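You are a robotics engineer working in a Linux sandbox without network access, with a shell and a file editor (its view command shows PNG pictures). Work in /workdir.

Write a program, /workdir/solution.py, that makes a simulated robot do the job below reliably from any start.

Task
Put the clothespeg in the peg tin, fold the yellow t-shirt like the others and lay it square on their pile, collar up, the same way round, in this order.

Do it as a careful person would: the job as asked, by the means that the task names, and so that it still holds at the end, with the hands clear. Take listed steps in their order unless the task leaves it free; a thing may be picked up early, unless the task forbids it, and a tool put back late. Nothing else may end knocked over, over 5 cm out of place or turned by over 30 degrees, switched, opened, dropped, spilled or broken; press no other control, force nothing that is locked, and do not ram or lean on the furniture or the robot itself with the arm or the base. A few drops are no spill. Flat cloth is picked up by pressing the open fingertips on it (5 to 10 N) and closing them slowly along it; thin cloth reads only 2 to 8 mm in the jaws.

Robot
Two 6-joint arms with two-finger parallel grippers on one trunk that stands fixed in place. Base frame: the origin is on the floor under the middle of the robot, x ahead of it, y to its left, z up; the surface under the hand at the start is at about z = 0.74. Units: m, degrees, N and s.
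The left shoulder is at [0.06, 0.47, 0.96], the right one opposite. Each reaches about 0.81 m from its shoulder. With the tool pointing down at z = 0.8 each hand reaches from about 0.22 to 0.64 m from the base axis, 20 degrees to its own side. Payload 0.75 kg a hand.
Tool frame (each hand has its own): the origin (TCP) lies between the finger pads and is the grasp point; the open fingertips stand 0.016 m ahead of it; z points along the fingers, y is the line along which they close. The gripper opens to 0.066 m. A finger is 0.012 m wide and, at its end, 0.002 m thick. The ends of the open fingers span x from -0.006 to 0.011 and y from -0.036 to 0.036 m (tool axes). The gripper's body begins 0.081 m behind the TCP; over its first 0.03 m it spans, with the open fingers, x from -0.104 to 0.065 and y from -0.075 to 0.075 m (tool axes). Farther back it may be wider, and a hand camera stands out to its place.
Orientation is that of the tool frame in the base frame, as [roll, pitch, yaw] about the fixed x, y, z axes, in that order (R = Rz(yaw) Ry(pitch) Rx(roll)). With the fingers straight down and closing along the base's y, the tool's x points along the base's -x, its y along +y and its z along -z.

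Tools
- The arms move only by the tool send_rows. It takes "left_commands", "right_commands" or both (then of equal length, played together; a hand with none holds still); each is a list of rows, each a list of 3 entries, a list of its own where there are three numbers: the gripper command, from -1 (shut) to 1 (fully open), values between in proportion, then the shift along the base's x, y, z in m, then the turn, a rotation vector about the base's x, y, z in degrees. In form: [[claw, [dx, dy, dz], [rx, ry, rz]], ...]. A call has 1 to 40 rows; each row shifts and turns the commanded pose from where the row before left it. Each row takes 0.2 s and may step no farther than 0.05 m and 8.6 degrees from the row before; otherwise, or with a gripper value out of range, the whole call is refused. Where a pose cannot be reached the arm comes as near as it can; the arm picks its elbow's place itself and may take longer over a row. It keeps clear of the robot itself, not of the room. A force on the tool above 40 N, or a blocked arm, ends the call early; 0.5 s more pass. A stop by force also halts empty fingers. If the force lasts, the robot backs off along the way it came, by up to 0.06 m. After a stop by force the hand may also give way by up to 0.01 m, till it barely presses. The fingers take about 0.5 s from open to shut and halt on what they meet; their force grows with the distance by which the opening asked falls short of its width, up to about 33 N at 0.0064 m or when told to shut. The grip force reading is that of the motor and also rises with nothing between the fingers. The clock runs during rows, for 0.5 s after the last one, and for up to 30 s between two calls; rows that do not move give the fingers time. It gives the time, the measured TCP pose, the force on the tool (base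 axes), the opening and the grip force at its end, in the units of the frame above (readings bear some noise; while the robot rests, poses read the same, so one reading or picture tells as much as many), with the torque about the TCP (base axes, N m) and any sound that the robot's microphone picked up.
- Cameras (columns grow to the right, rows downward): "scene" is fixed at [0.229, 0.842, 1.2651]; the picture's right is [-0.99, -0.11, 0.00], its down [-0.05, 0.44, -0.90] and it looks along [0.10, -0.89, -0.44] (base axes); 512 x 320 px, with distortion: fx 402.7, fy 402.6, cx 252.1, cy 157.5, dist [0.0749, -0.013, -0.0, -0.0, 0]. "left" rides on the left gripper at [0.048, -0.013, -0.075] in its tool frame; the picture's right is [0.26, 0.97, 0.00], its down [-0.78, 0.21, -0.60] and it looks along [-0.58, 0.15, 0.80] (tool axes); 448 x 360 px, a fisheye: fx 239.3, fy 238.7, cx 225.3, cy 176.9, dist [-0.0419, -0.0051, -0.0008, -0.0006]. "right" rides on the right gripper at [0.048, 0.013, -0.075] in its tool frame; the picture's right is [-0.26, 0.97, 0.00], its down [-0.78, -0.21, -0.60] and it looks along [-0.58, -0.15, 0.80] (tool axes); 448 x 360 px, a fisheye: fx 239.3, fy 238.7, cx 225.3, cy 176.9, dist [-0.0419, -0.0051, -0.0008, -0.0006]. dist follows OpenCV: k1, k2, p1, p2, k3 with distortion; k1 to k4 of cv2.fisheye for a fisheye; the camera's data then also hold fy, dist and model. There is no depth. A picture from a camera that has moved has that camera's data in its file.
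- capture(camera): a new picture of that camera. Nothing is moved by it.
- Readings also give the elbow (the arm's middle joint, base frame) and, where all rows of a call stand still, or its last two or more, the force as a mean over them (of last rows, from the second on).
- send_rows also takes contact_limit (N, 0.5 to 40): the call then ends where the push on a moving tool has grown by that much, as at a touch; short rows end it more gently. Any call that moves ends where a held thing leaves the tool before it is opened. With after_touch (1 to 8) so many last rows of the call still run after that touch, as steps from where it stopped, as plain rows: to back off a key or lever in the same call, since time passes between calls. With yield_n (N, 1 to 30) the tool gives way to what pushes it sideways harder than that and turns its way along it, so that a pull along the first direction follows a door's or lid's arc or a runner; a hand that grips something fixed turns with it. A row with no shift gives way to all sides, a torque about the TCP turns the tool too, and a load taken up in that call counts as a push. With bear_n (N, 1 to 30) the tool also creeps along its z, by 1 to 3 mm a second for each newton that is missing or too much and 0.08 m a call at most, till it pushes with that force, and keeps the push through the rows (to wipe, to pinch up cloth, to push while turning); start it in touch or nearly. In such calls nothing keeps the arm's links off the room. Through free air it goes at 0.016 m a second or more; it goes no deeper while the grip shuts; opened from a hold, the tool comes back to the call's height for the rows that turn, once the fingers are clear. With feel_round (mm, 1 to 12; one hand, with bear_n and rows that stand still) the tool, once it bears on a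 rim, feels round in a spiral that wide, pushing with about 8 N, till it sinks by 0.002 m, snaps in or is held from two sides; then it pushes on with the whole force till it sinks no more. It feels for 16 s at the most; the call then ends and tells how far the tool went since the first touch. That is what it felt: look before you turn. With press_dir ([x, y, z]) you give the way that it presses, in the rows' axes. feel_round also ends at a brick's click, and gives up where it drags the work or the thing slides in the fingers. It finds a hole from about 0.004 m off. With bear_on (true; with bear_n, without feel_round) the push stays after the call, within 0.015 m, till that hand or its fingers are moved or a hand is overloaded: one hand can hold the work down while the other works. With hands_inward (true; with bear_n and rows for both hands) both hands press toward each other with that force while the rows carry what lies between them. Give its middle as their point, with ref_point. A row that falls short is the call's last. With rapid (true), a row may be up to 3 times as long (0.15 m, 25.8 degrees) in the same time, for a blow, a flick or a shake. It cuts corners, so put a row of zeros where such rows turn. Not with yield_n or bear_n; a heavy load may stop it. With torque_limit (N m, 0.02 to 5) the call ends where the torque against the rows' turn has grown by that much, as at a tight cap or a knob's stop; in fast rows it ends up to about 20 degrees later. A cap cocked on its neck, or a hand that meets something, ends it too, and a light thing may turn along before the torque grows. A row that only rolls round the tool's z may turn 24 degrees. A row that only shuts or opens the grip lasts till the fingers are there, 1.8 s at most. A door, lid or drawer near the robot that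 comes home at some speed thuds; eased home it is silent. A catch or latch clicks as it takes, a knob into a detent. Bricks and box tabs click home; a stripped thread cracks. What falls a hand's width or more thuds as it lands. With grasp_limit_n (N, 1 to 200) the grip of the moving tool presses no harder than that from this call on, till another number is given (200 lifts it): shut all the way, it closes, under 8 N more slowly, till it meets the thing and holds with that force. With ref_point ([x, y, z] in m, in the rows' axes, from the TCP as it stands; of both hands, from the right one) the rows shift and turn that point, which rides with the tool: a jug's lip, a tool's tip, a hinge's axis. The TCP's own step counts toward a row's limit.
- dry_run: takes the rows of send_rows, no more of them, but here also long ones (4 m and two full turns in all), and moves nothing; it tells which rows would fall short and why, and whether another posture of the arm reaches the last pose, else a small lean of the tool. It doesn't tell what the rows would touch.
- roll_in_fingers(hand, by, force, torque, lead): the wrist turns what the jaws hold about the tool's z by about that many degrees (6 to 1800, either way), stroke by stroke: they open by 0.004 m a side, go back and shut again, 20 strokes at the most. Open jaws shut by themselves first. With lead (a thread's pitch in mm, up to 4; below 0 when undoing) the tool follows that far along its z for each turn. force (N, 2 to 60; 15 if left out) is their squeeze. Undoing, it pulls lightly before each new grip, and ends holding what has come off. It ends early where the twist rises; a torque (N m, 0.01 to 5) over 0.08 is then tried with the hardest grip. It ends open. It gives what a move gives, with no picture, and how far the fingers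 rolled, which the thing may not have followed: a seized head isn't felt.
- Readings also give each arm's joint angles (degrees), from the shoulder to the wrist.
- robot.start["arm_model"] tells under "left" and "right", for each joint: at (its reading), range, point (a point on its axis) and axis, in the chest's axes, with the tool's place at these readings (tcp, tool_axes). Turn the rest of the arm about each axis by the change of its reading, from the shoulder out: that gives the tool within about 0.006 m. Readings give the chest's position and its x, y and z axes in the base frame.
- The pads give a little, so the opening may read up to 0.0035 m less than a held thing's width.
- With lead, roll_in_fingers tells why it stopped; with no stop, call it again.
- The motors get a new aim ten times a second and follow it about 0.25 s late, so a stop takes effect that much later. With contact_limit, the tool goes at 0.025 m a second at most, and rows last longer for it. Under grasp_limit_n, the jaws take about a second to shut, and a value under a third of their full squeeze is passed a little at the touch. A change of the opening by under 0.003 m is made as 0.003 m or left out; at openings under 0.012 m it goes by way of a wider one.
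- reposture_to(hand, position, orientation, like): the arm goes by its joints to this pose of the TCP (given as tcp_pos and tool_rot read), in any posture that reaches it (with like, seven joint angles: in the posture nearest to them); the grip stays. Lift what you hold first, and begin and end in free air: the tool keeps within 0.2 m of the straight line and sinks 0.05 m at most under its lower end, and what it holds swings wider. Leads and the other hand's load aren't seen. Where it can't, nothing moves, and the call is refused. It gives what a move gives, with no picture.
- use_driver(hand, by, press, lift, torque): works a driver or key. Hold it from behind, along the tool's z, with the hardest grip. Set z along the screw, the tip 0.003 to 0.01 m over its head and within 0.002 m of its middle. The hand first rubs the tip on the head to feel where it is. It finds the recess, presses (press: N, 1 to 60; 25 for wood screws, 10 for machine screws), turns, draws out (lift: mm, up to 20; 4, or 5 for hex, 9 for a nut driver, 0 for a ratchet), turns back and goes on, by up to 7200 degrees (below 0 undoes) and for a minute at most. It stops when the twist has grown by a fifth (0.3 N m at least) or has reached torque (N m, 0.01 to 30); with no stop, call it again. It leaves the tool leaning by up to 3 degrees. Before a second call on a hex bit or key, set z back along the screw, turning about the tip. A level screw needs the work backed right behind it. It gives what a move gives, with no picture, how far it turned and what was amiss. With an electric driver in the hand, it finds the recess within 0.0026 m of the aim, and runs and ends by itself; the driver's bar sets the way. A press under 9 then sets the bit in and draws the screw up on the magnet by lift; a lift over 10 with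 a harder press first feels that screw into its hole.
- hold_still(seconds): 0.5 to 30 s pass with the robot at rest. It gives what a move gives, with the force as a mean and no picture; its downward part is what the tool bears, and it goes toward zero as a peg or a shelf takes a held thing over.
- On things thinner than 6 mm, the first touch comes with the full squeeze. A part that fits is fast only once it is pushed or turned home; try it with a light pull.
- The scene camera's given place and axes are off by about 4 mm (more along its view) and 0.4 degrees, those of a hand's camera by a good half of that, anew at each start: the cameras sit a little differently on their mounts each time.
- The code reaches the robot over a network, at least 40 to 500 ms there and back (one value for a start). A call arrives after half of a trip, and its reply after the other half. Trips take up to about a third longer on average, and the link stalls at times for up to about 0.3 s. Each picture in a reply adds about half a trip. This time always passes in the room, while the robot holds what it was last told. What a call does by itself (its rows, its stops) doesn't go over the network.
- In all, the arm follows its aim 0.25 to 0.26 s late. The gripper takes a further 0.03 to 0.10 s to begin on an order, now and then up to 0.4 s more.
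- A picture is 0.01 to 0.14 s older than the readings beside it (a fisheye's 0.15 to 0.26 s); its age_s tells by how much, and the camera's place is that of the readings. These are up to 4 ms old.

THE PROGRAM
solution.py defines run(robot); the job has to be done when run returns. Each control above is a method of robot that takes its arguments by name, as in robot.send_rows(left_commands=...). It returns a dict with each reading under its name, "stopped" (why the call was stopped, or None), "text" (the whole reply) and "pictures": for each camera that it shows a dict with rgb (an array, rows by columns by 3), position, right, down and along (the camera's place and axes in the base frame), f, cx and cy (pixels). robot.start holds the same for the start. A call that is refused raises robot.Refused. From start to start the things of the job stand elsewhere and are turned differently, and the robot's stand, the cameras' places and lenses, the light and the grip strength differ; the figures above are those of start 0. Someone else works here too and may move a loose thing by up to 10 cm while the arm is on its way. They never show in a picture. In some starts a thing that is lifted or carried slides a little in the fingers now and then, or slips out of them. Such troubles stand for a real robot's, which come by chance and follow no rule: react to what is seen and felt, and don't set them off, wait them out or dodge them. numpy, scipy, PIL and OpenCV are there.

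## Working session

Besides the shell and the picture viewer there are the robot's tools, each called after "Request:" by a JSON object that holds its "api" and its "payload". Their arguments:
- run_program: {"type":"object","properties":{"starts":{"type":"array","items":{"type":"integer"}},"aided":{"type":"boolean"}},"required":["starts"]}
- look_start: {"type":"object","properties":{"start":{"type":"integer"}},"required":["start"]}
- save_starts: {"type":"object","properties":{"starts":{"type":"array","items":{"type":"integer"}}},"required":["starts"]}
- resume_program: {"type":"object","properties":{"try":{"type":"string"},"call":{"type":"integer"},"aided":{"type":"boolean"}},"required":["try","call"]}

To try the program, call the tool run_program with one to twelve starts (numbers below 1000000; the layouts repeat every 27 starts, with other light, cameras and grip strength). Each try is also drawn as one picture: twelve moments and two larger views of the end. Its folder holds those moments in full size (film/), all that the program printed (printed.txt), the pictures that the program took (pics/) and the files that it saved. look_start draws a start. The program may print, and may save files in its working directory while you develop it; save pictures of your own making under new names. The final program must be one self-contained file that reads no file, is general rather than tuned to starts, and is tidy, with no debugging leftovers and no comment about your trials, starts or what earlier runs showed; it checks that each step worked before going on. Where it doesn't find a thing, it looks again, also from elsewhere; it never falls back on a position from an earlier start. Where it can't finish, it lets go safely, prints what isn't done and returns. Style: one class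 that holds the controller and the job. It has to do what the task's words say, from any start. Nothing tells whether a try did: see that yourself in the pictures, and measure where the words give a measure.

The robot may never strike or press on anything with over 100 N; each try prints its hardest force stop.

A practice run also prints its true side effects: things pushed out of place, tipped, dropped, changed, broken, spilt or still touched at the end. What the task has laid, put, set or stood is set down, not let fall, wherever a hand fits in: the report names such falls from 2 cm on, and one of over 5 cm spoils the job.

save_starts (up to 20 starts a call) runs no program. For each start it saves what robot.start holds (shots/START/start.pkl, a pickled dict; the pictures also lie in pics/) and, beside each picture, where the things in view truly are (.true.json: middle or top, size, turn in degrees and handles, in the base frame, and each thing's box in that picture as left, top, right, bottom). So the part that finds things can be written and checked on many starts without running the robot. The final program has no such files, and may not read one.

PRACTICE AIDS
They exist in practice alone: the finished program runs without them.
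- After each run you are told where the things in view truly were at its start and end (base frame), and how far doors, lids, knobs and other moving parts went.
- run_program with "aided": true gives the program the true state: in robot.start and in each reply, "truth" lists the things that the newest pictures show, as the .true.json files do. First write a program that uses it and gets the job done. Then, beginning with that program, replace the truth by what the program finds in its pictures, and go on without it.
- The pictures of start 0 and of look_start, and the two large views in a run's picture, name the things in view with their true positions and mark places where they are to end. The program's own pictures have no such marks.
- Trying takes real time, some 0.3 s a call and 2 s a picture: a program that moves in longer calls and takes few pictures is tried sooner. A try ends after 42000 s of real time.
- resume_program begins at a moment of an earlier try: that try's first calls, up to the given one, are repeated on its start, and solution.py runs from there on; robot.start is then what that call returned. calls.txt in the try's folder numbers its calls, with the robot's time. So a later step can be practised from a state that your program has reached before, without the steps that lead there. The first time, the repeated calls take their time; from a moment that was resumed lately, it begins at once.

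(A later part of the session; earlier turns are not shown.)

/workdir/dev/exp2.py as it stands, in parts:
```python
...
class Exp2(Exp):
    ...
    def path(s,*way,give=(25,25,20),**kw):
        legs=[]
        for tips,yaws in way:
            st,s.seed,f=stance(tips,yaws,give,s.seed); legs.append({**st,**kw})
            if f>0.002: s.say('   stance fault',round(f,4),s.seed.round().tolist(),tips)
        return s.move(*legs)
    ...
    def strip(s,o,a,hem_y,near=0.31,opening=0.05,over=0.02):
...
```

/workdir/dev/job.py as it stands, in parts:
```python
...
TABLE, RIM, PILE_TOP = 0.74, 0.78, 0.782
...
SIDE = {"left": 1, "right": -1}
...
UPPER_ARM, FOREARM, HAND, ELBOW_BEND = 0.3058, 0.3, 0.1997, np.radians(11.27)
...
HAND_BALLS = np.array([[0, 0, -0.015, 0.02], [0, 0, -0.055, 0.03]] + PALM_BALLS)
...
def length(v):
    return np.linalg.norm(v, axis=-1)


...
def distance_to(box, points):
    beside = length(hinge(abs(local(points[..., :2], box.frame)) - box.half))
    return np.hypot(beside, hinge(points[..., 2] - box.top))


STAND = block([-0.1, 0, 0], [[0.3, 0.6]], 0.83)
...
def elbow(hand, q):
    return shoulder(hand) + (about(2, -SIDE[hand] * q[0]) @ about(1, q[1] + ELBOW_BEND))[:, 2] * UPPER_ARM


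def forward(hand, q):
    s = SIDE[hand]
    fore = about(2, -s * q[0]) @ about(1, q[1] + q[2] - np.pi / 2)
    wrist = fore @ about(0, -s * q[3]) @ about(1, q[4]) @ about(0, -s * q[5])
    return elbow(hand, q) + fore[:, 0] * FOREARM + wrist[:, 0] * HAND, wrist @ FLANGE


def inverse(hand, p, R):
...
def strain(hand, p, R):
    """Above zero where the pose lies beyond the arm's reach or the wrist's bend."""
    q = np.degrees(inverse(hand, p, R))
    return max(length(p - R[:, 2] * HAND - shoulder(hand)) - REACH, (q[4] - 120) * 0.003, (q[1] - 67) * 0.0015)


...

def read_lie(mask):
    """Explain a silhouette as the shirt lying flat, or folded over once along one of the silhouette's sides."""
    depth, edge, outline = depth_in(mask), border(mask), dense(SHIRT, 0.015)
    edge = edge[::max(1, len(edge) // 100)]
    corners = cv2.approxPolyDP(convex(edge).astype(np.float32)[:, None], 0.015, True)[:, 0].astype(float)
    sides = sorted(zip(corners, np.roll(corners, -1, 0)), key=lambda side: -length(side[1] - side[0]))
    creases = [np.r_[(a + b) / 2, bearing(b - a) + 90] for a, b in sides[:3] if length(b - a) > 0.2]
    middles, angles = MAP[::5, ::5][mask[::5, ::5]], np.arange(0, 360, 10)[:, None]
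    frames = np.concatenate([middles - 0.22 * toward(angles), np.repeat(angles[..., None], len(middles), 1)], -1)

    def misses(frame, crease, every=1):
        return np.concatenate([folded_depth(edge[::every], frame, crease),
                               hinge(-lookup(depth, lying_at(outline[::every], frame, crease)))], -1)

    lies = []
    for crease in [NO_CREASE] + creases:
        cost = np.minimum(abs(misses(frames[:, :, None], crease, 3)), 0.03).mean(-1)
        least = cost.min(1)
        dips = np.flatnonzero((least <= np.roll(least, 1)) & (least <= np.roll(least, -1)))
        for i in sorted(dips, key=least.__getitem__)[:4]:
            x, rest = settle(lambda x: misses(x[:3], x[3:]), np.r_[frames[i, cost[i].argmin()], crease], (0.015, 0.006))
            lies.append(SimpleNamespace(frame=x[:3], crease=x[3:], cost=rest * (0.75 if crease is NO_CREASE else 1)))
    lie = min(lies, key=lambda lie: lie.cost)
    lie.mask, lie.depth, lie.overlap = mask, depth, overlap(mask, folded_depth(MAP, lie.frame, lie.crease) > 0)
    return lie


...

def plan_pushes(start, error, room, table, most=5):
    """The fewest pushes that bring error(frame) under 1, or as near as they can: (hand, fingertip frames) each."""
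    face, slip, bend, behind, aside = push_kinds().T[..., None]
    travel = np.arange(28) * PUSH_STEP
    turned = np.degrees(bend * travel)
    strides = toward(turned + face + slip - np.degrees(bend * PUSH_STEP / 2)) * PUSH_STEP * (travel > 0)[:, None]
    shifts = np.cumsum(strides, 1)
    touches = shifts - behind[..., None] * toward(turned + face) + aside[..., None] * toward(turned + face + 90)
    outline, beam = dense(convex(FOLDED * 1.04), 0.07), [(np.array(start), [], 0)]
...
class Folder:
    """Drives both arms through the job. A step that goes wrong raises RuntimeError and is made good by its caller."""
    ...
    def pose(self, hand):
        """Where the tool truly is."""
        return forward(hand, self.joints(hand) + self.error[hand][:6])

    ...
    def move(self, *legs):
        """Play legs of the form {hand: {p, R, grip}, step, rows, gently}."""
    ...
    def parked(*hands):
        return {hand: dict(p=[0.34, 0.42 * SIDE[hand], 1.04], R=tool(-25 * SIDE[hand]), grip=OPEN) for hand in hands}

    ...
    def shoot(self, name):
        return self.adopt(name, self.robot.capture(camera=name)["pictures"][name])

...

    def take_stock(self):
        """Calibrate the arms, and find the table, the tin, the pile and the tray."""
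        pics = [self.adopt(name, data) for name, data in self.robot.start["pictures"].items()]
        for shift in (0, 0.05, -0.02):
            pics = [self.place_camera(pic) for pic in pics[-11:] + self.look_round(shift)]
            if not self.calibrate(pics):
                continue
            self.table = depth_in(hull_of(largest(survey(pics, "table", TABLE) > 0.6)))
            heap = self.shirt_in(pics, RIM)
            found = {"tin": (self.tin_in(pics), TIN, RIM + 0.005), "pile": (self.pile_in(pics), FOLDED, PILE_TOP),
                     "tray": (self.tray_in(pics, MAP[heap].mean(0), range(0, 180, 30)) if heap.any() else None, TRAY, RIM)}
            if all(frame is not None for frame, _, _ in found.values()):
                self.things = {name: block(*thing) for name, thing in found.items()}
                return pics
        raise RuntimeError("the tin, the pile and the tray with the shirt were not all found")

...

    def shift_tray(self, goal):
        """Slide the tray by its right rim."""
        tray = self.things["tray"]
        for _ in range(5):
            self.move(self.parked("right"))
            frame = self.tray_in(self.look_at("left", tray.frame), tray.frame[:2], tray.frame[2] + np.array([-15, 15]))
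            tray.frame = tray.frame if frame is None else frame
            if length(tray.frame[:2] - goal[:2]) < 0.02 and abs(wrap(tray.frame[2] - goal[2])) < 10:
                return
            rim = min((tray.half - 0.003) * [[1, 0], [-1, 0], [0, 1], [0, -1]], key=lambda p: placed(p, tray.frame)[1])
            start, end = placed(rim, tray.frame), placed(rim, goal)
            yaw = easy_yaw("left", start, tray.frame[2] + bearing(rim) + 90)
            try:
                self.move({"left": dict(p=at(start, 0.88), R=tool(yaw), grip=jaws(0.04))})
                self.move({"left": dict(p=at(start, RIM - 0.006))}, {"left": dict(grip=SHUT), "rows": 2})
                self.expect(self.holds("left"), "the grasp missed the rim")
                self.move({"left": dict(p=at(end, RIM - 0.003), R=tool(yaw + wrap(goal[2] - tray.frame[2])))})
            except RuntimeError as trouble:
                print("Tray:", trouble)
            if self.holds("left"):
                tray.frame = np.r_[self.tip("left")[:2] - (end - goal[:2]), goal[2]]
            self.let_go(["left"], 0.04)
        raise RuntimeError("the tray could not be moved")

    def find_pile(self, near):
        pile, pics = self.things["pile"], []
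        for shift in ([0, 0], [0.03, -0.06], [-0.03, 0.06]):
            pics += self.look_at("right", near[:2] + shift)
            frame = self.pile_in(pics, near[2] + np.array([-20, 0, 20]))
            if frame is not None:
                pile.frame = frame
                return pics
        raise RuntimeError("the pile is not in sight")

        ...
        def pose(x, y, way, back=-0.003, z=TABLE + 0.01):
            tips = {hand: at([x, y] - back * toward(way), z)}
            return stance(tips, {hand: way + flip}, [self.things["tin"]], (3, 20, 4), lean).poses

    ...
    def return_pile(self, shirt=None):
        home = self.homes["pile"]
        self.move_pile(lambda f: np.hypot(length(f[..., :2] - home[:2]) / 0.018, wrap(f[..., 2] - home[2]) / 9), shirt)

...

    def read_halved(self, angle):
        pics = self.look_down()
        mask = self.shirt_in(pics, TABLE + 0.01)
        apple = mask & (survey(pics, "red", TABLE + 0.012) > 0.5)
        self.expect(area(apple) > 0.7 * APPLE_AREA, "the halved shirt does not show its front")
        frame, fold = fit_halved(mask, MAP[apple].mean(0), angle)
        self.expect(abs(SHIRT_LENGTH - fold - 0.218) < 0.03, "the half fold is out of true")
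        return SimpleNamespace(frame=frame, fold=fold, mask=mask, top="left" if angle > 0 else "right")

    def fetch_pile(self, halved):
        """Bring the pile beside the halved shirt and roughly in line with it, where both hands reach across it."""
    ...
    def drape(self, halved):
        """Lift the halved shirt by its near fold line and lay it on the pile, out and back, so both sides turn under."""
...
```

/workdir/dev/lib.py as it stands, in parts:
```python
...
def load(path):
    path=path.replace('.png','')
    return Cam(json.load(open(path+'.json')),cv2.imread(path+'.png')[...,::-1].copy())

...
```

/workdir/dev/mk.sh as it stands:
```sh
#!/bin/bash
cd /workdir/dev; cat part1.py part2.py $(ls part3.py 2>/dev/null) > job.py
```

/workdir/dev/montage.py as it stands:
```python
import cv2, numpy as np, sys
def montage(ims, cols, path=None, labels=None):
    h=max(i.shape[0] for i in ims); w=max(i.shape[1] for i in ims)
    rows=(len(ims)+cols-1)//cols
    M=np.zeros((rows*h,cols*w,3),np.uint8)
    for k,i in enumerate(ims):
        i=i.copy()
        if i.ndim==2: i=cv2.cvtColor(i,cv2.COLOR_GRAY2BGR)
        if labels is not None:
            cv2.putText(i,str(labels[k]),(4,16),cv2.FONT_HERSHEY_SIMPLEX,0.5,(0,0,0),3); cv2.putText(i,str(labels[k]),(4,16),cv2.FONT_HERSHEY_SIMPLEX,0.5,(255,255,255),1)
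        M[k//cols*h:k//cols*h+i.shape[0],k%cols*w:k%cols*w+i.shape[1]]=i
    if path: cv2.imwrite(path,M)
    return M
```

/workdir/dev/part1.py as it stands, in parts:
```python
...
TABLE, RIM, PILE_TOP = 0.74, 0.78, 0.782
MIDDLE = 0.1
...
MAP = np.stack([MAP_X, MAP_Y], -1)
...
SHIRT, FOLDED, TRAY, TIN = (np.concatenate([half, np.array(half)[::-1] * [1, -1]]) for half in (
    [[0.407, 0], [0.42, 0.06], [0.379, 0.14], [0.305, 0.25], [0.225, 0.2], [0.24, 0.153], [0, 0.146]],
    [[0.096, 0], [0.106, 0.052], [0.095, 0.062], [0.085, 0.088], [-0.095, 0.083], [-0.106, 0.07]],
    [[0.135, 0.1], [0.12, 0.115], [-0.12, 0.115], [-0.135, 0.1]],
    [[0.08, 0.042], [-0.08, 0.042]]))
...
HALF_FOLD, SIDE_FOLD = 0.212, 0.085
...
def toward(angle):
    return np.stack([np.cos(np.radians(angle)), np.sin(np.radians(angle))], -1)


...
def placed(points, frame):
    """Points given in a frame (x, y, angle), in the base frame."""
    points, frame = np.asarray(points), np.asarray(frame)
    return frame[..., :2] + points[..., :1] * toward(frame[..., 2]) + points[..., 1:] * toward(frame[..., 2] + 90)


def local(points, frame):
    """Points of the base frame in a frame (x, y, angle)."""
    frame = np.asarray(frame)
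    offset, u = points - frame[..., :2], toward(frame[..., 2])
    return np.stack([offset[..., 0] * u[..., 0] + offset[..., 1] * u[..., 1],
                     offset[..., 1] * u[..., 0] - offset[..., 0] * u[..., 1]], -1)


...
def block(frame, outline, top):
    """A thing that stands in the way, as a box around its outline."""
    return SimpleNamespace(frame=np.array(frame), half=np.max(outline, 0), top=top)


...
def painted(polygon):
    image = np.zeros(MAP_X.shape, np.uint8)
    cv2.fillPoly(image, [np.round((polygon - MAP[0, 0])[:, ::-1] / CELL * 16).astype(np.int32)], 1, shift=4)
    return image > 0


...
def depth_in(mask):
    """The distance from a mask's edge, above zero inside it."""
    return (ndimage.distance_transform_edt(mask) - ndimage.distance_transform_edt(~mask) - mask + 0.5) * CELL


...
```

```bash
cd /workdir; sed -n 1,140p dev/devjob.py; echo ------; cat dev/v2.py; echo -----; cat solution.py; cat dev/show.sh
```

```text
import time, pickle, os
from core import *
class Link:
    """Logs every call."""
    def __init__(s,robot):
        s.r=robot; s.start=robot.start; s.Refused=robot.Refused; s.n=0; s.truth={}; s.f=open('log.txt','w'); s.note(robot.start); s.tag=''; s.job=None; s.last=robot.start
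    def note(s,r):
        for t in r.get('truth',[]) or []: s.truth[t['name']]=t
    def say(s,*a): print(*a,file=s.f,flush=True)
    def send_rows(s,**kw):
        t=time.time(); L=s.last=s.r.send_rows(**kw); s.n+=1; s.note(L); hands=[h for h in SIDE if h+'_commands' in kw]
        line='#%d %s [%.1f s, %d rows, real %.0f] %s'%(s.n,s.tag,L['clock'],len(kw[hands[0]+'_commands']),time.time()-t,L['stopped'] or '')
        for h in hands:
            J=s.job; p,R=forward(h,np.radians(np.delete(L[h+'_joint angles'],2))+J.error[h][:6])
            line+=' | %s %s e%s lean %.0f F%s w%.1f'%(h[0],J.aim[h].p.round(3).tolist(),((p-J.aim[h].p)*1000).round().astype(int).tolist(),np.degrees(np.arccos(-R[2,2])),np.round(L[h+'_contact_force']).astype(int).tolist(),L[h+'_gripper_width']*1000)
        extra=[l for l in L['text'].split('\n') if not l.startswith(('clock','left_','right_','chest','left joints','right joints'))]
        s.say(line.replace(', ',','),*extra); return L
    def capture(s,camera):
        r=s.r.capture(camera=camera); s.n+=1; s.note(r)
        pickle.dump(dict(cam=camera,tag=s.tag,pic=r['pictures'][camera],error=s.job.error if s.job else None,mount=s.job.mount if s.job else None,state={k:v for k,v in s.last.items() if k not in('pictures','text','arm_model')},truth=dict(s.truth)),open('cap%03d_%s_%s.pkl'%(s.n,camera,s.tag),'wb'))
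        return r
    def __getattr__(s,k): return getattr(s.r,k)
def pinch_tool(hand,xy,closing,slack=40,z=TABLE):
    best=None; az=heading(hand,xy)
    for dev in np.arange(-slack,slack+1,10):
        yaw=az+wrap(closing+dev-90-az,180)
        for lean in range(0,46,3):
            R=tool(yaw,lean)
            if strain(hand,at(xy,z)-R[:,2]*FINGERTIP,R)<-0.003:
                if best is None or abs(dev)+0.7*lean<best[0]: best=(abs(dev)+0.7*lean,R)
                break
    if best is None: return within_reach(hand,at(xy,z+0.012),tool(az))[1]
    return best[1]
def grip_for(w): return w/0.033-1
class Dev(Base):
    def __init__(s,robot,saved=None):
        s.L=Link(robot); Base.__init__(s,s.L); s.L.job=s; s.T=s.L.truth; s.say=s.L.say
        if saved:
            S=pickle.load(open(saved,'rb')); s.__dict__.update(S['job']); s.T.update(S['truth']); s.L.n=S['n']
    def save(s,name): pickle.dump(dict(job={k:v for k,v in s.__dict__.items() if k not in('L','robot','state','T','say')},truth=dict(s.T),n=s.L.n),open(name+'.sav','wb')); s.say('saved',name,'at call',s.L.n)
    def tag(s,t): s.L.tag=t
    def K(s):
        y=s.T['yellow t-shirt']; return np.array(y['own_corners']+[y['neck'],y['centre']])
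    def report(s):
        y=s.T['yellow t-shirt']; s.say('   shirt',*[y[k] for k in('own_corners','neck','top_z','lies_open')])
    def calib(s):
        s.tag('cal'); pics=[s.adopt(n,d) for n,d in s.robot.start['pictures'].items()]
        for p,yaw,lean,az in (([0.36,0.2,1.08],-20,-15,-20),([0.46,0.3,1.02],-110,15,-50),([0.5,0.36,1.1],10,10,10),([0.42,0.18,1.0],50,-20,50),([0.33,0.25,1.12],-45,10,-45)):
            s.move({h:dict(p=np.array(p)*[1,k,1],R=tool(yaw*k,lean,az*k)) for h,k in SIDE.items()})
            pics+=[s.shoot(h) for h in SIDE]
        pics.append(s.shoot('scene'))
        s.say('calibrated',s.calibrate(pics),*[np.degrees(s.error[h][:6]).round(1) for h in SIDE])
        for h in SIDE: s.aim[h].p,s.aim[h].R=forward(h,inverse(h,*s.command[h])+s.error[h][:6])
    def park(s,h): return {h:dict(p=[0.33,0.33*SIDE[h],1.02],R=tool(-20*SIDE[h]))}
    def stow_peg(s):
        s.tag('peg')
        for k in range(6):
            peg=s.T['clothespeg']; p=np.array(peg['centre'])
            h='right' if strain('right',at(p,0.76),tool(heading('right',p),10))<0 else 'left'; az=heading(h,p)
            R=tool(az+wrap(peg['yaw']-az,180))
            s.move({h:dict(p=at(p,0.87),R=R,grip=1),**s.park(OTHER[h])}); s.shoot(h)
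            if np.linalg.norm(np.array(s.T['clothespeg']['centre'])-p)>0.005: continue
            s.move({h:dict(p=at(p,0.757))},{h:dict(grip=-1)})
            if h=='left':
                s.move({h:dict(p=at(p,0.84))},{h:dict(p=[0.35,-0.02,0.84],R=tool(0))},{h:dict(p=[0.35,-0.02,0.759])},{h:dict(grip=1)},{h:dict(p=[0.35,-0.02,0.87])}); s.shoot(h); continue
            t=s.T['wash tin']; c=np.array(t['top']); R2=within_reach(h,at(c,0.77),tool(wrap(t['yaw']-20,180)+20))[1]
            s.move({h:dict(p=at(p,0.88))},{h:dict(p=at(c,0.88),R=R2)}); s.shoot(h)
            s.move({h:dict(p=at(c,0.77))},{h:dict(grip=-0.2)},{h:dict(p=at(c,0.9))}); s.shoot(h)
            if np.linalg.norm(np.array(s.T['clothespeg']['centre'])-c)<0.06: break
    def slide_tray(s,dy):
        s.tag('tray'); tr=s.T['washing tray']; a=wrap(tr['yaw']+90,180); g=np.array(tr['centre'][:2])-toward(a)*0.133; h='left'
        s.move({h:dict(p=at(g,0.88),R=tool(a-90),grip=0.2),**s.park('right')})
        s.move({h:dict(p=at(g,0.774))},{h:dict(grip=-1)},{h:dict(p=at(g+[0,dy],0.778))},{h:dict(grip=0.2)},{h:dict(p=at(g+[0,dy],0.94))}); s.shoot(h)
    def look(s,tag,mid,hands=tuple(SIDE),far=True):
        s.tag(tag)
        for p,yaw,lean in (([0.37,0.17,1.12],-25,0),([0.5,0.19,1.08],-30,10))[:1+far]:
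            s.move({h:dict(p=[p[0],mid+p[1]*SIDE[h],p[2]],R=tool(yaw*SIDE[h],lean),grip=1) for h in hands})
            for h in hands: s.shoot(h)
        s.shoot('scene'); s.report()
    def pinch(s,goals,opening=0.06,press=0.007,z=TABLE,rows=3):
        tip=lambda h,d: at(goals[h][0],z+d)-goals[h][1][:,2]*FINGERTIP
        s.tag('hover'); s.move({h:dict(p=tip(h,0.11),R=goals[h][1],grip=grip_for(opening)) for h in goals},{h:dict(p=tip(h,0.045)) for h in goals})
        miss={h:np.clip(s.pose(h)[0]-tip(h,0.045),-0.015,0.015)*[1,1,0] for h in goals}
        s.tag('pinch'); s.move({h:dict(p=tip(h,0.002)-miss[h]) for h in goals},{h:dict(p=tip(h,0.002-press)-miss[h]) for h in goals},
              {**{h:dict(p=tip(h,-0.001-press)-miss[h],grip=-1) for h in goals},'rows':rows,'gently':True})
    def release(s,hands,up=0.1,away=None):
        s.move({h:dict(grip=0.5) for h in hands},{h:dict(p=s.aim[h].p+[0,0,up]+(away[h] if away else 0)) for h in hands})
    def stretch(s,width,most):
        s.tag('stretch')
        while True:
            a,b=s.aim['left'].p,s.aim['right'].p; u=unit(a-b); c=(a+b)/2
            s.move({h:dict(p=c+u*SIDE[h]*width/2) for h in SIDE})
            pull=(np.array(s.state['right_contact_force'])-s.state['left_contact_force'])@u; gap=(s.pose('left')[0]-s.pose('right')[0])@u
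            s.say('   gap %.3f of %.3f pull %.1f'%(gap,width,pull))
            if width-gap>0.016 or width>=most: return width
            width+=0.025
    def to_diag(s,mid):
        T=s.T; y=np.array(T['yellow t-shirt']['centre']); a=np.radians(T['washing tray']['yaw']+106); g=y+about(2,a)@[0.01,0.018,0]; h='left'
        s.tag('heap'); s.move({h:dict(p=at(g,0.95),R=tool(0),grip=1)})
        s.move({h:dict(p=at(g,0.83))},{h:dict(grip=-1)},{h:dict(p=at(g,1.2))},{h:dict(p=[0.42,mid-0.09,1.16],R=tool(-30))},{h:dict(p=[0.42,mid-0.08,1.10])},{h:dict(p=[0.50,mid+0.2,0.80])},{h:dict(grip=1)},{h:dict(p=[0.50,mid+0.2,0.92])})
        s.look('strip1',mid,far=False)
        K=s.K(); i=int(np.argmax(np.linalg.norm(K[:2,:2]-K[4,:2],axis=1))); d=unit(K[5,:2]-K[i,:2]); p=K[i,:2]+d*0.018; h='right'
        s.pinch({h:(p,pinch_tool(h,p,bearing(d)+90))})
        s.tag('hang'); s.move({h:dict(p=at(p,0.85))},{h:dict(p=[0.42,mid+0.03,1.30],R=tool(45)),'left':dict(p=[0.3,0.42,1.05],R=tool(-60,25))})
        s.shoot('left'); s.shoot('scene'); s.report(); K=s.K(); length=s.pose(h)[0][2]-K[:5,2].min()
        s.tag('lay'); s.move({h:dict(p=[0.42,mid+0.06,TABLE+length-0.02])},{h:dict(p=[0.47,mid-0.22,TABLE+length-0.28])})
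        s.look('strip2',mid,('left',),far=False)
        K=s.K(); j=int(np.argmax(K[:5,1])); d=unit(s.pose(h)[0][:2]-K[j,:2]); p=K[j,:2]+d*0.018; h='left'
        s.pinch({h:(p,pinch_tool(h,p,bearing(d)+90))})
        s.tag('spread'); s.move({h:dict(p=at(p,0.85))},{k:dict(p=[0.42,mid+0.2*SIDE[k],1.1],R=tool(-25*SIDE[k])) for k in SIDE})
        w=s.stretch(0.44,0.53)/2-0.01
        s.tag('lay'); s.move({k:dict(p=[0.33,mid+w*SIDE[k],1.04]) for k in SIDE},{k:dict(p=[0.62,mid+w*SIDE[k],0.795]) for k in SIDE}); s.release(SIDE)
        s.look('diag',mid); return i,j
------
import sys,glob,pickle,time; sys.path.insert(0,'/workdir/dev')
from job import *
import view, core
from view import grid,px,marks,mosaic
from montage import montage
def groups(run,pat,final=False):
    gs=view.groups(run,pat)
    if final:
        last=pickle.load(open(sorted(glob.glob(f'/workdir/runs/{run}/cap*.pkl'))[-1],'rb'))
        b=core.Base.__new__(core.Base); b.error=last['error']; b.mount=last['mount']
        for g in gs:
            for p in g: b.place_camera(p)
    for g in gs:
        for p in g: p.colours=None
    return gs
def poly(im,G,P,c=(0,0,255),closed=True): cv2.polylines(im,[np.array([px(G,p) for p in P],np.int32)],closed,c,1,cv2.LINE_AA)
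def draw_lie(im,G,lie):
    poly(im,G,border(lie.mask),(255,255,255)); poly(im,G,lying_at(dense(SHIRT),lie.frame,lie.crease))
    for side in (1,-1):
        for q,c in ((HEM_HOLD,(255,0,0)),(SLEEVE_HOLD,(0,120,0)),(SHOULDER_HOLD,(0,0,0))):
            s=free_spot(lie,q*[1,side])
            if s is not None: cv2.circle(im,px(G,s.p),4,c,1 if s.doubt else -1); poly(im,G,[s.p-toward(s.across)*0.02,s.p+toward(s.across)*0.02],c)
    cv2.putText(im,'iou %.2f open %s'%(lie.overlap,lies_open(lie)),(4,36),0,0.5,(255,255,255),1)
-----
import sys; sys.path.insert(0,'/workdir/dev')
from exp2 import *
def run(robot):
    s=Exp2(robot,'/workdir/runs/012_start21/flat.sav'); s.mid=0.05
    if not s.wide(np.array([0.498,-0.18]),90,(0.46,-0.02)): return
    s.look('half'); s.save('half'); o,a,iou,_=s.fit(); Q=s.profile(o,a)
    lo=Q[abs(abs(Q[:,1])-0.093)<0.01,0].min(); s.say('   fold at',lo)
    s.tuck(o,a,{'left':0.376,'right':lo+0.022}); s.look('bundle'); s.bundle(0.757); s.save('bundle')
#!/bin/bash
# show.sh RUN mosaic_tags raw_tags [grid]
cd /workdir; python3 dev/view.py 3 $1 "$2" "${4:-(0.24,0.66),(-0.3,0.3),0.00125}"; cp dev/out/m.png dev/out/m1.png; python3 dev/sheet.py 3 $1 "$3"
python3 -c "
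import cv2,numpy as np
a=cv2.imread('dev/out/m.png'); b=cv2.imread('dev/out/m1.png'); W=max(a.shape[1],b.shape[1]); pad=lambda x:np.pad(x,((0,0),(0,W-x.shape[1]),(0,0))); cv2.imwrite('dev/out/m.png',np.vstack([pad(a),pad(b)]))"
```

```bash
cd /workdir; ls runs; ls runs/016_start21 | head -50; head -c 1500 runs/016_start21/calls.txt; echo; cat shots/0/pics/000_scene.true.json | head -c 3000; python3 - <<'E'
import pickle
s=pickle.load(open('shots/0/start.pkl','rb'))
print(s.keys()); print(s['text'][:1500])
E
```

```text
002_start1
004_start0
005_start2
005_start21
005_start8
006_start0
006_start1
006_start12
006_start2
006_start21
006_start7
007_start22
007_start24
007_start4
008_start19
008_start21
008_start7
009_start19
010_start21
011_start1
011_start10
011_start12
012_start21
013_start21
014_start21
015_start21
016_start21
bundle.sav
calls.txt
cap001_right_.pkl
cap077_scene_wide.pkl
cap079_scene_wide.pkl
cap082_left_half.pkl
cap083_right_half.pkl
cap085_left_half.pkl
cap086_right_half.pkl
cap087_scene_half.pkl
cap092_scene_tuck.pkl
cap094_scene_tuck.pkl
cap096_scene_tuck.pkl
cap099_left_bundle.pkl
cap100_right_bundle.pkl
cap102_left_bundle.pkl
cap103_right_bundle.pkl
cap104_scene_bundle.pkl
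film
film.png
half.sav
log.txt
pics
printed.txt
solution.py
1 1.4 s send_rows
2 1.8 s capture
3 2.4 s capture
4 6.0 s send_rows
5 6.3 s capture
6 6.9 s capture
7 10.9 s send_rows
8 11.3 s capture
9 11.9 s capture
10 14.4 s send_rows
11 14.8 s capture
12 15.3 s capture
13 19.0 s send_rows
14 19.4 s capture
15 19.9 s capture
16 20.5 s capture
17 30.1 s send_rows
18 30.5 s capture
19 33.2 s send_rows
20 39.3 s send_rows
21 39.7 s capture
22 42.8 s send_rows
23 43.2 s capture
24 45.9 s send_rows
25 49.6 s send_rows
26 50.0 s capture
27 52.7 s send_rows
28 53.1 s capture
29 56.1 s send_rows
30 60.4 s send_rows
31 60.8 s capture
32 64.0 s send_rows
33 75.0 s send_rows
34 77.1 s send_rows
35 77.6 s capture
36 78.1 s capture
37 78.7 s capture
38 81.5 s send_rows
39 83.5 s send_rows
40 87.7 s send_rows
41 88.2 s capture
42 88.7 s capture
43 92.5 s send_rows
44 94.5 s send_rows
45 94.9 s capture
46 95.5 s capture
47 99.1 s send_rows
48 101.1 s send_rows
49 104.7 s send_rows
50 105.7 s send_rows
51 109.2 s send_rows
52 111.8 s send_rows
53 114.4 s send_rows
54 114.8 s capture
55 115.3 s capture
56 117.0 s send_rows
57 117.4 s capture
58 118.0 s capture
59 118.5 s capture
60 119.1 s capture
61 119.7 s capture
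62 123.2 s send_rows
63 125.2 s send_rows
64 127.2 s send_rows
65 130.6 s send_rows
66 130.9 s capture
67 135.2 s send_rows
68 137.3 s send_rows
69 140.2 s send_rows
70 140.7 s capture
71 141.3 s capture
72 143.1 s send_rows
73 143.5 s capture
74 144.1 s capture
75 147.2 s send_rows
76 149.7 s send_rows
77 153.2 s send_rows
78 153.6 s captur
{"time_s": 0.0, "things": [{"name": "clothespeg", "centre": [0.305, 0.135, 0.748], "size": [0.111, 0.016, 0.016], "yaw": 12.0, "tilt": 0, "foot_top_z": [0.74, 0.756], "box": [224, 219, 276, 231]}, {"name": "yellow t-shirt", "centre": [0.44, 0.342, 0.777], "corners": [[0.433, 0.452, 0.748], [0.34, 0.378, 0.746], [0.379, 0.266, 0.747], [0.537, 0.31, 0.784]], "top_z": 0.85, "own_corners": [[0.42, 0.326, 0.745], [0.442, 0.374, 0.746], [0.43, 0.432, 0.745], [0.476, 0.283, 0.745]], "lies_open": 0.18, "neck": [0.444, 0.368, 0.813], "box": [100, 228, 214, 323]}, {"name": "washing tray", "centre": [0.439, 0.35, 0.76], "size": [0.23, 0.27, 0.04], "yaw": -106.0, "tilt": 0, "foot_top_z": [0.74, 0.78], "box": [43, 228, 252, 324]}, {"name": "folded green t-shirt", "centre": [0.425, -0.335, 0.771], "size": [0.189, 0.229, 0.021], "yaw": -91.0, "tilt": 0, "foot_top_z": [0.761, 0.782], "box": [190, 118, 263, 144]}, {"name": "folded blue t-shirt", "centre": [0.435, -0.344, 0.75], "size": [0.189, 0.229, 0.021], "yaw": -93.0, "tilt": 0, "foot_top_z": [0.738, 0.762], "box": [190, 137, 261, 150]}]}dict_keys(['stopped', 'text', 'clock', 'left_tcp_pos', 'left_tool_rot', 'left_contact_force', 'left_torque', 'left_gripper_width', 'left_gripper_force', 'left_joint angles', 'left_elbow', 'right_tcp_pos', 'right_tool_rot', 'right_contact_force', 'right_torque', 'right_gripper_width', 'right_gripper_force', 'right_joint angles', 'right_elbow', 'chest position', 'chest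 axes', 'pictures', 'arm_model'])
clock: 0.0
left_tcp_pos: [0.3233, 0.328, 1.0314]
left_tool_rot: [179.4, -0.9, 179.9]
left_contact_force: [-0.3, 0.1, -0.6]
left_torque: [0.0, -0.01, -0.01]
left_gripper_width: 0.0659
left_gripper_force: 0.0
left_joint angles: [28.4, -10.3, 0.0, 106.9, 0.0, 84.5, 28.2]
left_elbow: [0.0648, 0.468, 1.266]
right_tcp_pos: [0.3506, -0.0099, 0.9771]
right_tool_rot: [-178.8, -0.8, -179.5]
right_contact_force: [0.2, -0.5, -0.8]
right_torque: [-0.01, 0.0, 0.01]
right_gripper_width: 0.0659
right_gripper_force: 0.2
right_joint angles: [57.7, 44.4, 0.0, 37.1, 0.1, 99.9, 57.1]
right_elbow: [0.1951, -0.2569, 1.1331]
chest position: [-0.0001, 0.0001, 0.96]
chest axes: [[1.0, 0.0, 0.0], [0.0, 1.0, 0.0], [0.0, 0.0, 1.0]]
```

```bash
cd /workdir; cat > dev/dev.py <<'E'
"""Development wrapper: logs, keeps pictures and checkpoints."""
import sys, time, pickle, os, shutil, traceback, functools
sys.path.insert(0,'/workdir/dev')
import job
from job import *
class Link:
    def __init__(s,robot):
        s.r=robot; s.start=robot.start; s.Refused=robot.Refused; s.n=0; s.truth={}; s.f=open('log.txt','w'); s.note(robot.start); s.tags=['']; s.job=None; s.last=robot.start; s.t0=time.time()
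    @property
    def tag(s): return '.'.join(s.tags[-2:]).strip('.')
    def note(s,r):
        for t in r.get('truth',[]) or []: s.truth[t['name']]=t
    def say(s,*a): print(*a,file=s.f,flush=True)
    def send_rows(s,**kw):
        t=time.time(); L=s.last=s.r.send_rows(**kw); s.n+=1; s.note(L); hands=[h for h in SIDE if h+'_commands' in kw]
        line='#%d %s [%.1f s, %d rows, real %.0f/%.0f] %s'%(s.n,s.tag,L['clock'],len(kw[hands[0]+'_commands']),time.time()-t,time.time()-s.t0,L['stopped'] or '')
        for h in hands:
            J=s.job; p,R=forward(h,np.radians(np.delete(L[h+'_joint angles'],2))+J.error[h][:6])
            line+=' | %s %s e%s lean %.0f F%s w%.1f'%(h[0],J.aim[h].p.round(3).tolist(),((p-J.aim[h].p)*1000).round().astype(int).tolist(),np.degrees(np.arccos(-R[2,2])),np.round(L[h+'_contact_force']).astype(int).tolist(),L[h+'_gripper_width']*1000)
        extra=[l for l in L['text'].split('\n') if not l.startswith(('clock','left_','right_','chest','left joints','right joints'))]
        s.say(line.replace(', ',','),*extra); return L
    def reposture_to(s,**kw):
        s.n+=1; s.say('#%d reposture'%s.n,kw['hand']); s.last=s.r.reposture_to(**kw); return s.last
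    def capture(s,camera):
        r=s.r.capture(camera=camera); s.n+=1; s.note(r)
        pickle.dump(dict(cam=camera,tag=s.tag,pic=r['pictures'][camera],error=s.job.error,mount=s.job.mount,state={k:v for k,v in s.last.items() if k not in('pictures','text','arm_model')},truth=dict(s.truth)),open('cap%03d_%s_%s.pkl'%(s.n,camera,s.tag),'wb'))
        return r
    def __getattr__(s,k): return getattr(s.r,k)
def short(x):
    if isinstance(x,np.ndarray): return str(np.round(x,3).tolist()) if x.size<=12 else 'arr%s'%(x.shape,)
    if isinstance(x,(float,np.floating)): return '%.3f'%x
    if isinstance(x,SimpleNamespace): return 'pic' if hasattr(x,'rgb') else '<'+' '.join('%s=%s'%(k,short(v)) for k,v in vars(x).items())+'>'
    if isinstance(x,dict): return '{'+' '.join('%s:%s'%(k,short(v)) for k,v in x.items())+'}'
    if isinstance(x,(list,tuple)): return 'pics%d'%len(x) if x and hasattr(x[0],'rgb') else '['+' '.join(map(short,x))+']'
    return 'fn' if callable(x) else str(x)
STEPS='take_stock stow_peg grasp_peg deliver_peg make_room shift_tray find_pile push return_pile lift_heap take_end trail open_out spread halve read_halved fetch_pile drape advance finish set_down pinch hoist tauten verify'.split()
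NOTED='calibrate tray_in tin_in pile_in peg_in side_hold waist_hold flaws'.split()
SAVED='make_room advance finish fetch_pile drape return_pile'.split()
PEEK={'hoist','tauten'}
class Dev(Folder):
    def __init__(s,robot,saved=None):
        L=Link(robot); L.job=s; shutil.copy('/workdir/dev/job.py','job.py')
        if saved:
            S=pickle.load(open(saved,'rb')); s.__dict__.update(S['job']); L.truth.update(S['truth']); L.n=S['n']; s.robot=L; L.last=s.state; s.args=S['args']
        else: Folder.__init__(s,L)
    def save(s,name,args):
        L=s.robot; d={k:v for k,v in s.__dict__.items() if k not in('robot','args')}; d['state']={k:v for k,v in s.state.items() if k not in('pictures','arm_model')}
        pickle.dump(dict(job=d,truth=dict(L.truth),n=L.n,args=args),open('%03d_%s.sav'%(L.n,name),'wb'))
    def truths(s):
        L=s.robot
        for n,t in L.truth.items():
            L.say('      true',n,*[str(t[k]).replace(' ','') for k in ('centre','yaw','own_corners','neck','top_z','lies_open') if k in t])
def traced(name,step):
    f=getattr(Folder,name)
    @functools.wraps(f)
    def g(s,*a,**k):
        L=s.robot
        if step:
            if name in SAVED: s.save(name,a)
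            L.say(' '*len(L.tags)+'>',name,short(list(a)) if a else ''); L.tags.append(name)
        t=time.process_time()
        try:
            r=f(s,*a,**k)
            if r is not None or not step: L.say(' '*len(L.tags)+'=',name,short(r),'(cpu %.1f)'%(time.process_time()-t))
            if name in PEEK and getattr(s,'peek',False): s.shoot('scene')
            if name in('take_stock','find_pile','shift_tray','stow_peg','read_halved','flaws'): s.truths()
            if name=='calibrate': L.say('   errors',*[np.degrees(s.error[h][:6]).round(1) for h in SIDE])
            return r
        except RuntimeError as e:
            L.say(' '*len(L.tags)+'!',name,e); raise
        finally:
            if step: L.tags.pop()
    return g
for n in STEPS+NOTED:
    if hasattr(Folder,n): setattr(Dev,n,traced(n,n in STEPS))
def watch(L):
    for name in ('read_lie','plan_pushes','lies_open'):
        def g(*a,f=getattr(job,name),name=name,**k):
            t=time.process_time(); r=f(*a,**k)
            L.say('     ',name,[(h,short(p[0]),short(p[-1])) for h,p in r] if name=='plan_pushes' else short(r),'(cpu %.1f)'%(time.process_time()-t)); return r
        setattr(job,name,g)
def dev(robot,saved=None,cls=Dev,peek=False):
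    s=cls(robot,saved); s.peek=peek; watch(s.robot); return s
E
cat > dev/fake.py <<'E'
"""A kinematic stand-in: follows rows exactly; checks row limits and notes joint extremes."""
import sys,pickle,json; sys.path.insert(0,'/workdir/dev')
from job import *
class Refused(Exception): pass
class Fake:
    Refused=Refused
    def __init__(s,k=0):
        s.start=pickle.load(open(f'/workdir/shots/{k}/start.pkl','rb')); s.state=dict(s.start)
        s.q={h:np.radians(np.delete(s.start[h+'_joint angles'],2)) for h in SIDE}; s.pose={h:forward(h,s.q[h]) for h in SIDE}; s.rows=0; s.notes=[]; s.things=[]
    def balls(s,h):
        p,R=s.pose[h]; return np.r_[np.c_[HAND_BALLS[:,:3]@R.T+p,HAND_BALLS[:,3]],np.c_[np.linspace(p-R[:,2]*HAND,elbow(h,s.q[h]),8),np.full(8,0.033)]]
    def send_rows(s,**kw):
        n=len(next(iter(kw.values()))); assert n<=40; s.rows+=n+2.5
        for i in range(n):
            for h in SIDE:
                if h+'_commands' not in kw: continue
                g,d,r=kw[h+'_commands'][i]; assert length(np.array(d))<=0.05 and length(np.array(r))<=8.6 and abs(g)<=1,(g,d,r)
                p,R=s.pose[h]; s.pose[h]=p,R=p+d,Rotation.from_rotvec(r,degrees=True).as_matrix()@R
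                q=inverse(h,p,R); jump=np.degrees(abs(q-s.q[h])).max(); s.q[h]=q; q=np.degrees(q)
                if strain(h,p,R)>0.004: s.notes.append('%s strain %.3f'%(h,strain(h,p,R)))
                if jump>35: s.notes.append('%s jump %.0f'%(h,jump))
                if q[4]<12: s.notes.append('%s q5 %.0f'%(h,q[4]))
                if abs(q[5])>175: s.notes.append('%s q6 %.0f'%(h,q[5]))
                if abs(q[3])>120: s.notes.append('%s q4 %.0f'%(h,q[3]))
                s.state[h+'_joint angles']=np.insert(q,2,0).tolist(); s.state[h+'_gripper_width']=max(0.004,(g+1)*0.033)
            a,b=s.balls('left'),s.balls('right'); gap=np.min(length(a[:,None,:3]-b[:,:3])-a[:,None,3]-b[:,3])
            if gap<0.005: s.notes.append('gap %.3f'%gap)
            for h,B in zip(SIDE,(a,b)):
                for box in (STAND,*s.things):
                    d=min(distance_to(box,B[2:])-B[2:,3])
                    if d<0.003: s.notes.append('%s box%.2f %.3f'%(h,box.top,d))
                if min(B[2:,2]-B[2:,3])<TABLE+0.003: s.notes.append('%s table'%h)
        s.state.update(stopped=None,text=''); return dict(s.state)
    def capture(s,camera): return dict(pictures={camera:s.start['pictures'][camera]})
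E
python3 - <<'E'
import json,glob
for k in range(27):
    T={}
    for f in glob.glob(f'/workdir/shots/{k}/pics/*.true.json'):
        for t in json.load(open(f))['things']: T[t['name']]=t
    print(k,*[(n.split()[-1][:4] if 'shirt' not in n else n.split()[-2],T[n].get('centre',T[n].get('top'))[:2],T[n].get('yaw')) for n in sorted(T) if 'yellow' not in n and 'blue' not in n])
E
```

```text
0 ('clot', [0.305, 0.135], 12.0) ('green', [0.425, -0.335], -91.0) ('tray', [0.439, 0.35], -106.0)
1 ('clot', [0.393, 0.107], -1.0) ('green', [0.457, -0.416], -116.0) ('tin', [0.726, -0.403], -92.0) ('tray', [0.492, 0.328], -82.0)
2 ('clot', [0.415, 0.252], -47.0) ('green', [0.38, -0.284], -75.0) ('tin', [0.646, -0.209], -59.0) ('tray', [0.413, 0.515], -85.0)
3 ('clot', [0.438, 0.059], 22.0) ('tin', [0.711, -0.341], -73.0) ('tray', [0.551, 0.279], -93.0)
4 ('clot', [0.457, 0.054], 123.0) ('tin', [0.647, -0.363], -107.0) ('tray', [0.477, 0.311], -85.0)
5 ('clot', [0.481, 0.144], 171.0) ('green', [0.427, -0.371], -83.0) ('tin', [0.685, -0.383], -116.0) ('tray', [0.399, 0.315], -89.0)
6 ('clot', [0.36, 0.199], 16.0) ('green', [0.428, -0.255], -93.0) ('tin', [0.694, -0.212], -66.0) ('tray', [0.467, 0.412], -103.0)
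7 ('clot', [0.403, 0.127], -141.0) ('green', [0.414, -0.426], -91.0) ('tin', [0.638, -0.36], -86.0) ('tray', [0.463, 0.339], -108.0)
8 ('clot', [0.511, 0.195], -59.0) ('green', [0.512, -0.324], -91.0) ('tin', [0.742, -0.307], -69.0) ('tray', [0.573, 0.426], -74.0)
9 ('clot', [0.319, -0.022], -15.0) ('tray', [0.428, 0.248], -67.0)
10 ('clot', [0.457, 0.04], -100.0) ('green', [0.478, -0.308], -58.0) ('tin', [0.733, -0.38], -68.0) ('tray', [0.435, 0.334], -94.0)
11 ('clot', [0.442, 0.042], 144.0) ('tin', [0.716, -0.427], -97.0) ('tray', [0.542, 0.292], -79.0)
12 ('clot', [0.294, 0.069], 95.0) ('green', [0.372, -0.459], -87.0) ('tin', [0.624, -0.492], -127.0) ('tray', [0.414, 0.302], -91.0)
13 ('clot', [0.33, 0.165], 141.0) ('tin', [0.646, -0.266], -66.0) ('tray', [0.429, 0.394], -82.0)
14 ('clot', [0.448, 0.078], 20.0) ('tin', [0.658, -0.422], -115.0) ('tray', [0.399, 0.281], -93.0)
15 ('clot', [0.357, 0.058], -176.0) ('green', [0.434, -0.314], -79.0) ('tin', [0.686, -0.396], -102.0) ('tray', [0.479, 0.326], -77.0)
16 ('clot', [0.345, 0.0], 116.0) ('green', [0.408, -0.451], -77.0) ('tray', [0.445, 0.28], -104.0)
17 ('clot', [0.49, 0.195], 61.0) ('green', [0.411, -0.273], -91.0) ('tray', [0.436, 0.436], -84.0)
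18 ('clot', [0.396, 0.183], 160.0) ('green', [0.391, -0.338], -104.0) ('tray', [0.402, 0.406], -84.0)
19 ('clot', [0.391, 0.093], -67.0) ('green', [0.432, -0.345], -74.0) ('tray', [0.461, 0.321], -91.0)
20 ('clot', [0.395, 0.168], 6.0) ('green', [0.439, -0.242], -85.0) ('tin', [0.7, -0.209], -56.0) ('tray', [0.481, 0.431], -104.0)
21 ('clot', [0.498, 0.077], 50.0) ('green', [0.424, -0.405], -94.0) ('tin', [0.675, -0.385], -129.0) ('tray', [0.449, 0.366], -89.0)
22 ('clot', [0.49, 0.171], -165.0) ('green', [0.412, -0.233], -88.0) ('tray', [0.446, 0.367], -97.0)
23 ('clot', [0.397, 0.086], 37.0) ('green', [0.423, -0.44], -94.0) ('tray', [0.466, 0.317], -72.0)
24 ('clot', [0.345, -0.035], -44.0) ('tin', [0.697, -0.439], -56.0) ('tray', [0.412, 0.201], -84.0)
25 ('clot', [0.408, 0.181], -153.0) ('green', [0.457, -0.338], -63.0) ('tray', [0.405, 0.38], -97.0)
26 ('clot', [0.301, 0.051], 139.0) ('tray', [0.428, 0.31], -86.0)
```

```bash
cd /workdir; cat > dev/t_push.py <<'E'
from fake import *
import glob,time,collections
def layout(k):
    T={}
    for f in glob.glob(f'/workdir/shots/{k}/pics/*.true.json'):
        for t in json.load(open(f))['things']: T[t['name']]=t
    return T
def make(k):
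    T=layout(k); r=Fake(k); J=Folder(r)
    g,tin,tr=T['folded green t-shirt'],T['wash tin'],T['washing tray']
    J.things={'pile':block([*g['centre'][:2],g['yaw']+90],FOLDED,PILE_TOP),'tin':block([*tin.get('centre',tin.get('top'))[:2],tin['yaw']],TIN,RIM+0.005),'tray':block([0.45,0.535,0],TRAY,RIM)}
    J.table=depth_in(painted(np.array([[0.25,-0.72],[0.85,-0.72],[0.85,0.63],[0.25,0.63]])))
    J.homes={'pile':J.things['pile'].frame.copy()}; r.things=[J.things['tin'],J.things['tray']]
    def find(near): J.things['pile'].frame=near; print('     ->',near.round(3))
    J.find_pile=find
    J.move(J.parked(*SIDE)); r.notes=[]
    return J,r
def notes(r,what):
    print('  ',what,'t=%.0f'%(r.rows*0.2),dict(collections.Counter(' '.join(n.split()[:-1]) for n in r.notes)),sorted(set(r.notes))[:3]); r.notes=[]; r.rows=0
if __name__=='__main__':
  for k in map(int,sys.argv[1:]):
    for ang in (90,-90):
        J,r=make(k); print(k,ang,J.homes['pile'],J.things['tin'].frame)
        o=np.array([0.44,MIDDLE-0.012])+(0-0.088-HALF_FOLD)*toward(ang); fr=np.r_[o,ang]
        sh=painted(placed(SHIRT,fr))&(local(MAP,fr)[...,0]>HALF_FOLD)
        halved=SimpleNamespace(frame=fr,fold=HALF_FOLD,mask=sh,top='left' if ang>0 else 'right')
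        t=time.time()
        try:
            J.fetch_pile(halved); notes(r,'fetch'); r.things.append(J.things['pile']); J.drape(halved); notes(r,'drape'); r.things.pop(); J.return_pile(); notes(r,'back')
        except RuntimeError as e: print('   FAIL',e)
        print('   cpu %.0f'%(time.time()-t))
E
cd dev; ./mk.sh; (OMP_NUM_THREADS=1 timeout 500 python3 t_push.py 1 2 5 6 7 8 > out/p1.txt 2>&1 &) ; OMP_NUM_THREADS=1 timeout 500 python3 t_push.py 10 12 15 20 21 > out/p2.txt 2>&1; sleep 15; cat out/p1.txt out/p2.txt
```

```text
10 90 [ 0.478 -0.308 32.   ] [  0.733  -0.38  -68.   ]
     -> [ 0.369 -0.218 69.128]
     -> [ 0.396 -0.139 90.785]
   fetch t=15 {} []
   drape t=18 {} []
     -> [ 0.449 -0.447 90.785]
     -> [ 0.473 -0.311 33.031]
   back t=17 {'right q4': 2, 'right jump': 7} ['right jump 36', 'right jump 39', 'right jump 40']
   cpu 2
10 -90 [ 0.478 -0.308 32.   ] [  0.733  -0.38  -68.   ]
     -> [  0.518  -0.471 -40.193]
     -> [  0.399  -0.189 -75.945]
   fetch t=20 {} []
   drape t=15 {} []
     -> [  0.467  -0.321 -13.378]
     -> [ 0.478 -0.262 10.686]
     -> [ 0.487 -0.309 29.937]
   back t=17 {} []
   cpu 4
12 90 [ 0.372 -0.459  3.   ] [   0.624   -0.492 -127.   ]
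     -> [ 0.347 -0.334 55.941]
     -> [  0.405  -0.157 105.445]
   fetch t=17 {} []
   drape t=18 {} []
     -> [ 0.443 -0.283 90.319]
     -> [ 0.371 -0.456  8.5  ]
   back t=15 {} []
   cpu 2
12 -90 [ 0.372 -0.459  3.   ] [   0.624   -0.492 -127.   ]
     -> [  0.459  -0.271 -52.691]
     -> [  0.401  -0.194 -52.691]
   fetch t=16 {'right q4': 1, 'right jump': 2} ['right jump 36', 'right jump 38', 'right q4 123']
   drape t=15 {} []
     -> [  0.467  -0.28  -52.691]
     -> [ 0.379 -0.457 -0.094]
   back t=16 {} []
   cpu 2
15 90 [ 0.434 -0.314 11.   ] [   0.686   -0.396 -102.   ]
     -> [ 0.373 -0.202 63.941]
     -> [ 0.408 -0.14  92.818]
   fetch t=15 {'right jump': 2} ['right jump 38', 'right jump 39']
   drape t=18 {} []
     -> [ 0.43  -0.423 59.816]
     -> [ 0.462 -0.36  30.939]
     -> [ 0.438 -0.318 11.688]
   back t=22 {'right q4': 3, 'right jump': 2} ['right jump 53', 'right jump 57', 'right q4 128']
   cpu 3
15 -90 [ 0.434 -0.314 11.   ] [   0.686   -0.396 -102.   ]
     -> [  0.455  -0.178 -46.754]
     -> [  0.446  -0.17  -49.848]
   fetch t=13 {} []
   drape t=15 {} []
     -> [  0.392  -0.092 -25.096]
     -> [ 0.376 -0.232 12.031]
     -> [ 0.424 -0.315 12.031]
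   back t=22 {} []
   cpu 3
20 90 [ 0.439 -0.242  5.   ] [  0.7    -0.209 -56.   ]
     -> [ 0.575 -0.395 96.444]
     -> [  0.479  -0.152 126.696]
   fetch t=21 {} []
   drape t=15 {} []
     -> [ 4.2200e-01 -4.0000e-03  5.9316e+01]
     -> [ 0.365 -0.149 59.316]
     -> [ 0.45  -0.244  6.375]
   back t=26 {} []
   cpu 4
20 -90 [ 0.439 -0.242  5.   ] [  0.7    -0.209 -56.   ]
     -> [  0.381  -0.253 -19.064]
     -> [  0.418  -0.179 -52.754]
   fetch t=13 {} []
   drape t=17 {} []
     -> [  0.458  -0.239 -23.877]
     -> [ 0.441 -0.296 -8.407]
     -> [ 0.443 -0.248  3.969]
   back t=16 {} []
   cpu 4
21 90 [ 0.424 -0.405 -4.   ] [   0.675   -0.385 -129.   ]
     -> [ 0.368 -0.257 63.38 ]
     -> [ 0.409 -0.145 94.32 ]
   fetch t=17 {} []
   drape t=18 {} []
     -> [ 0.41  -0.205 87.444]
     -> [ 0.385 -0.33  34.503]
     -> [ 0.423 -0.404  0.813]
   back t=20 {} []
   cpu 4
21 -90 [ 0.424 -0.405 -4.   ] [   0.675   -0.385 -129.   ]
     -> [  0.478  -0.274 -41.128]
     -> [  0.405  -0.195 -53.504]
   fetch t=14 {} []
   drape t=15 {} []
     -> [  0.491  -0.311 -53.504]
     -> [ 0.418 -0.402 -5.375]
   back t=15 {} []
   cpu 3
```

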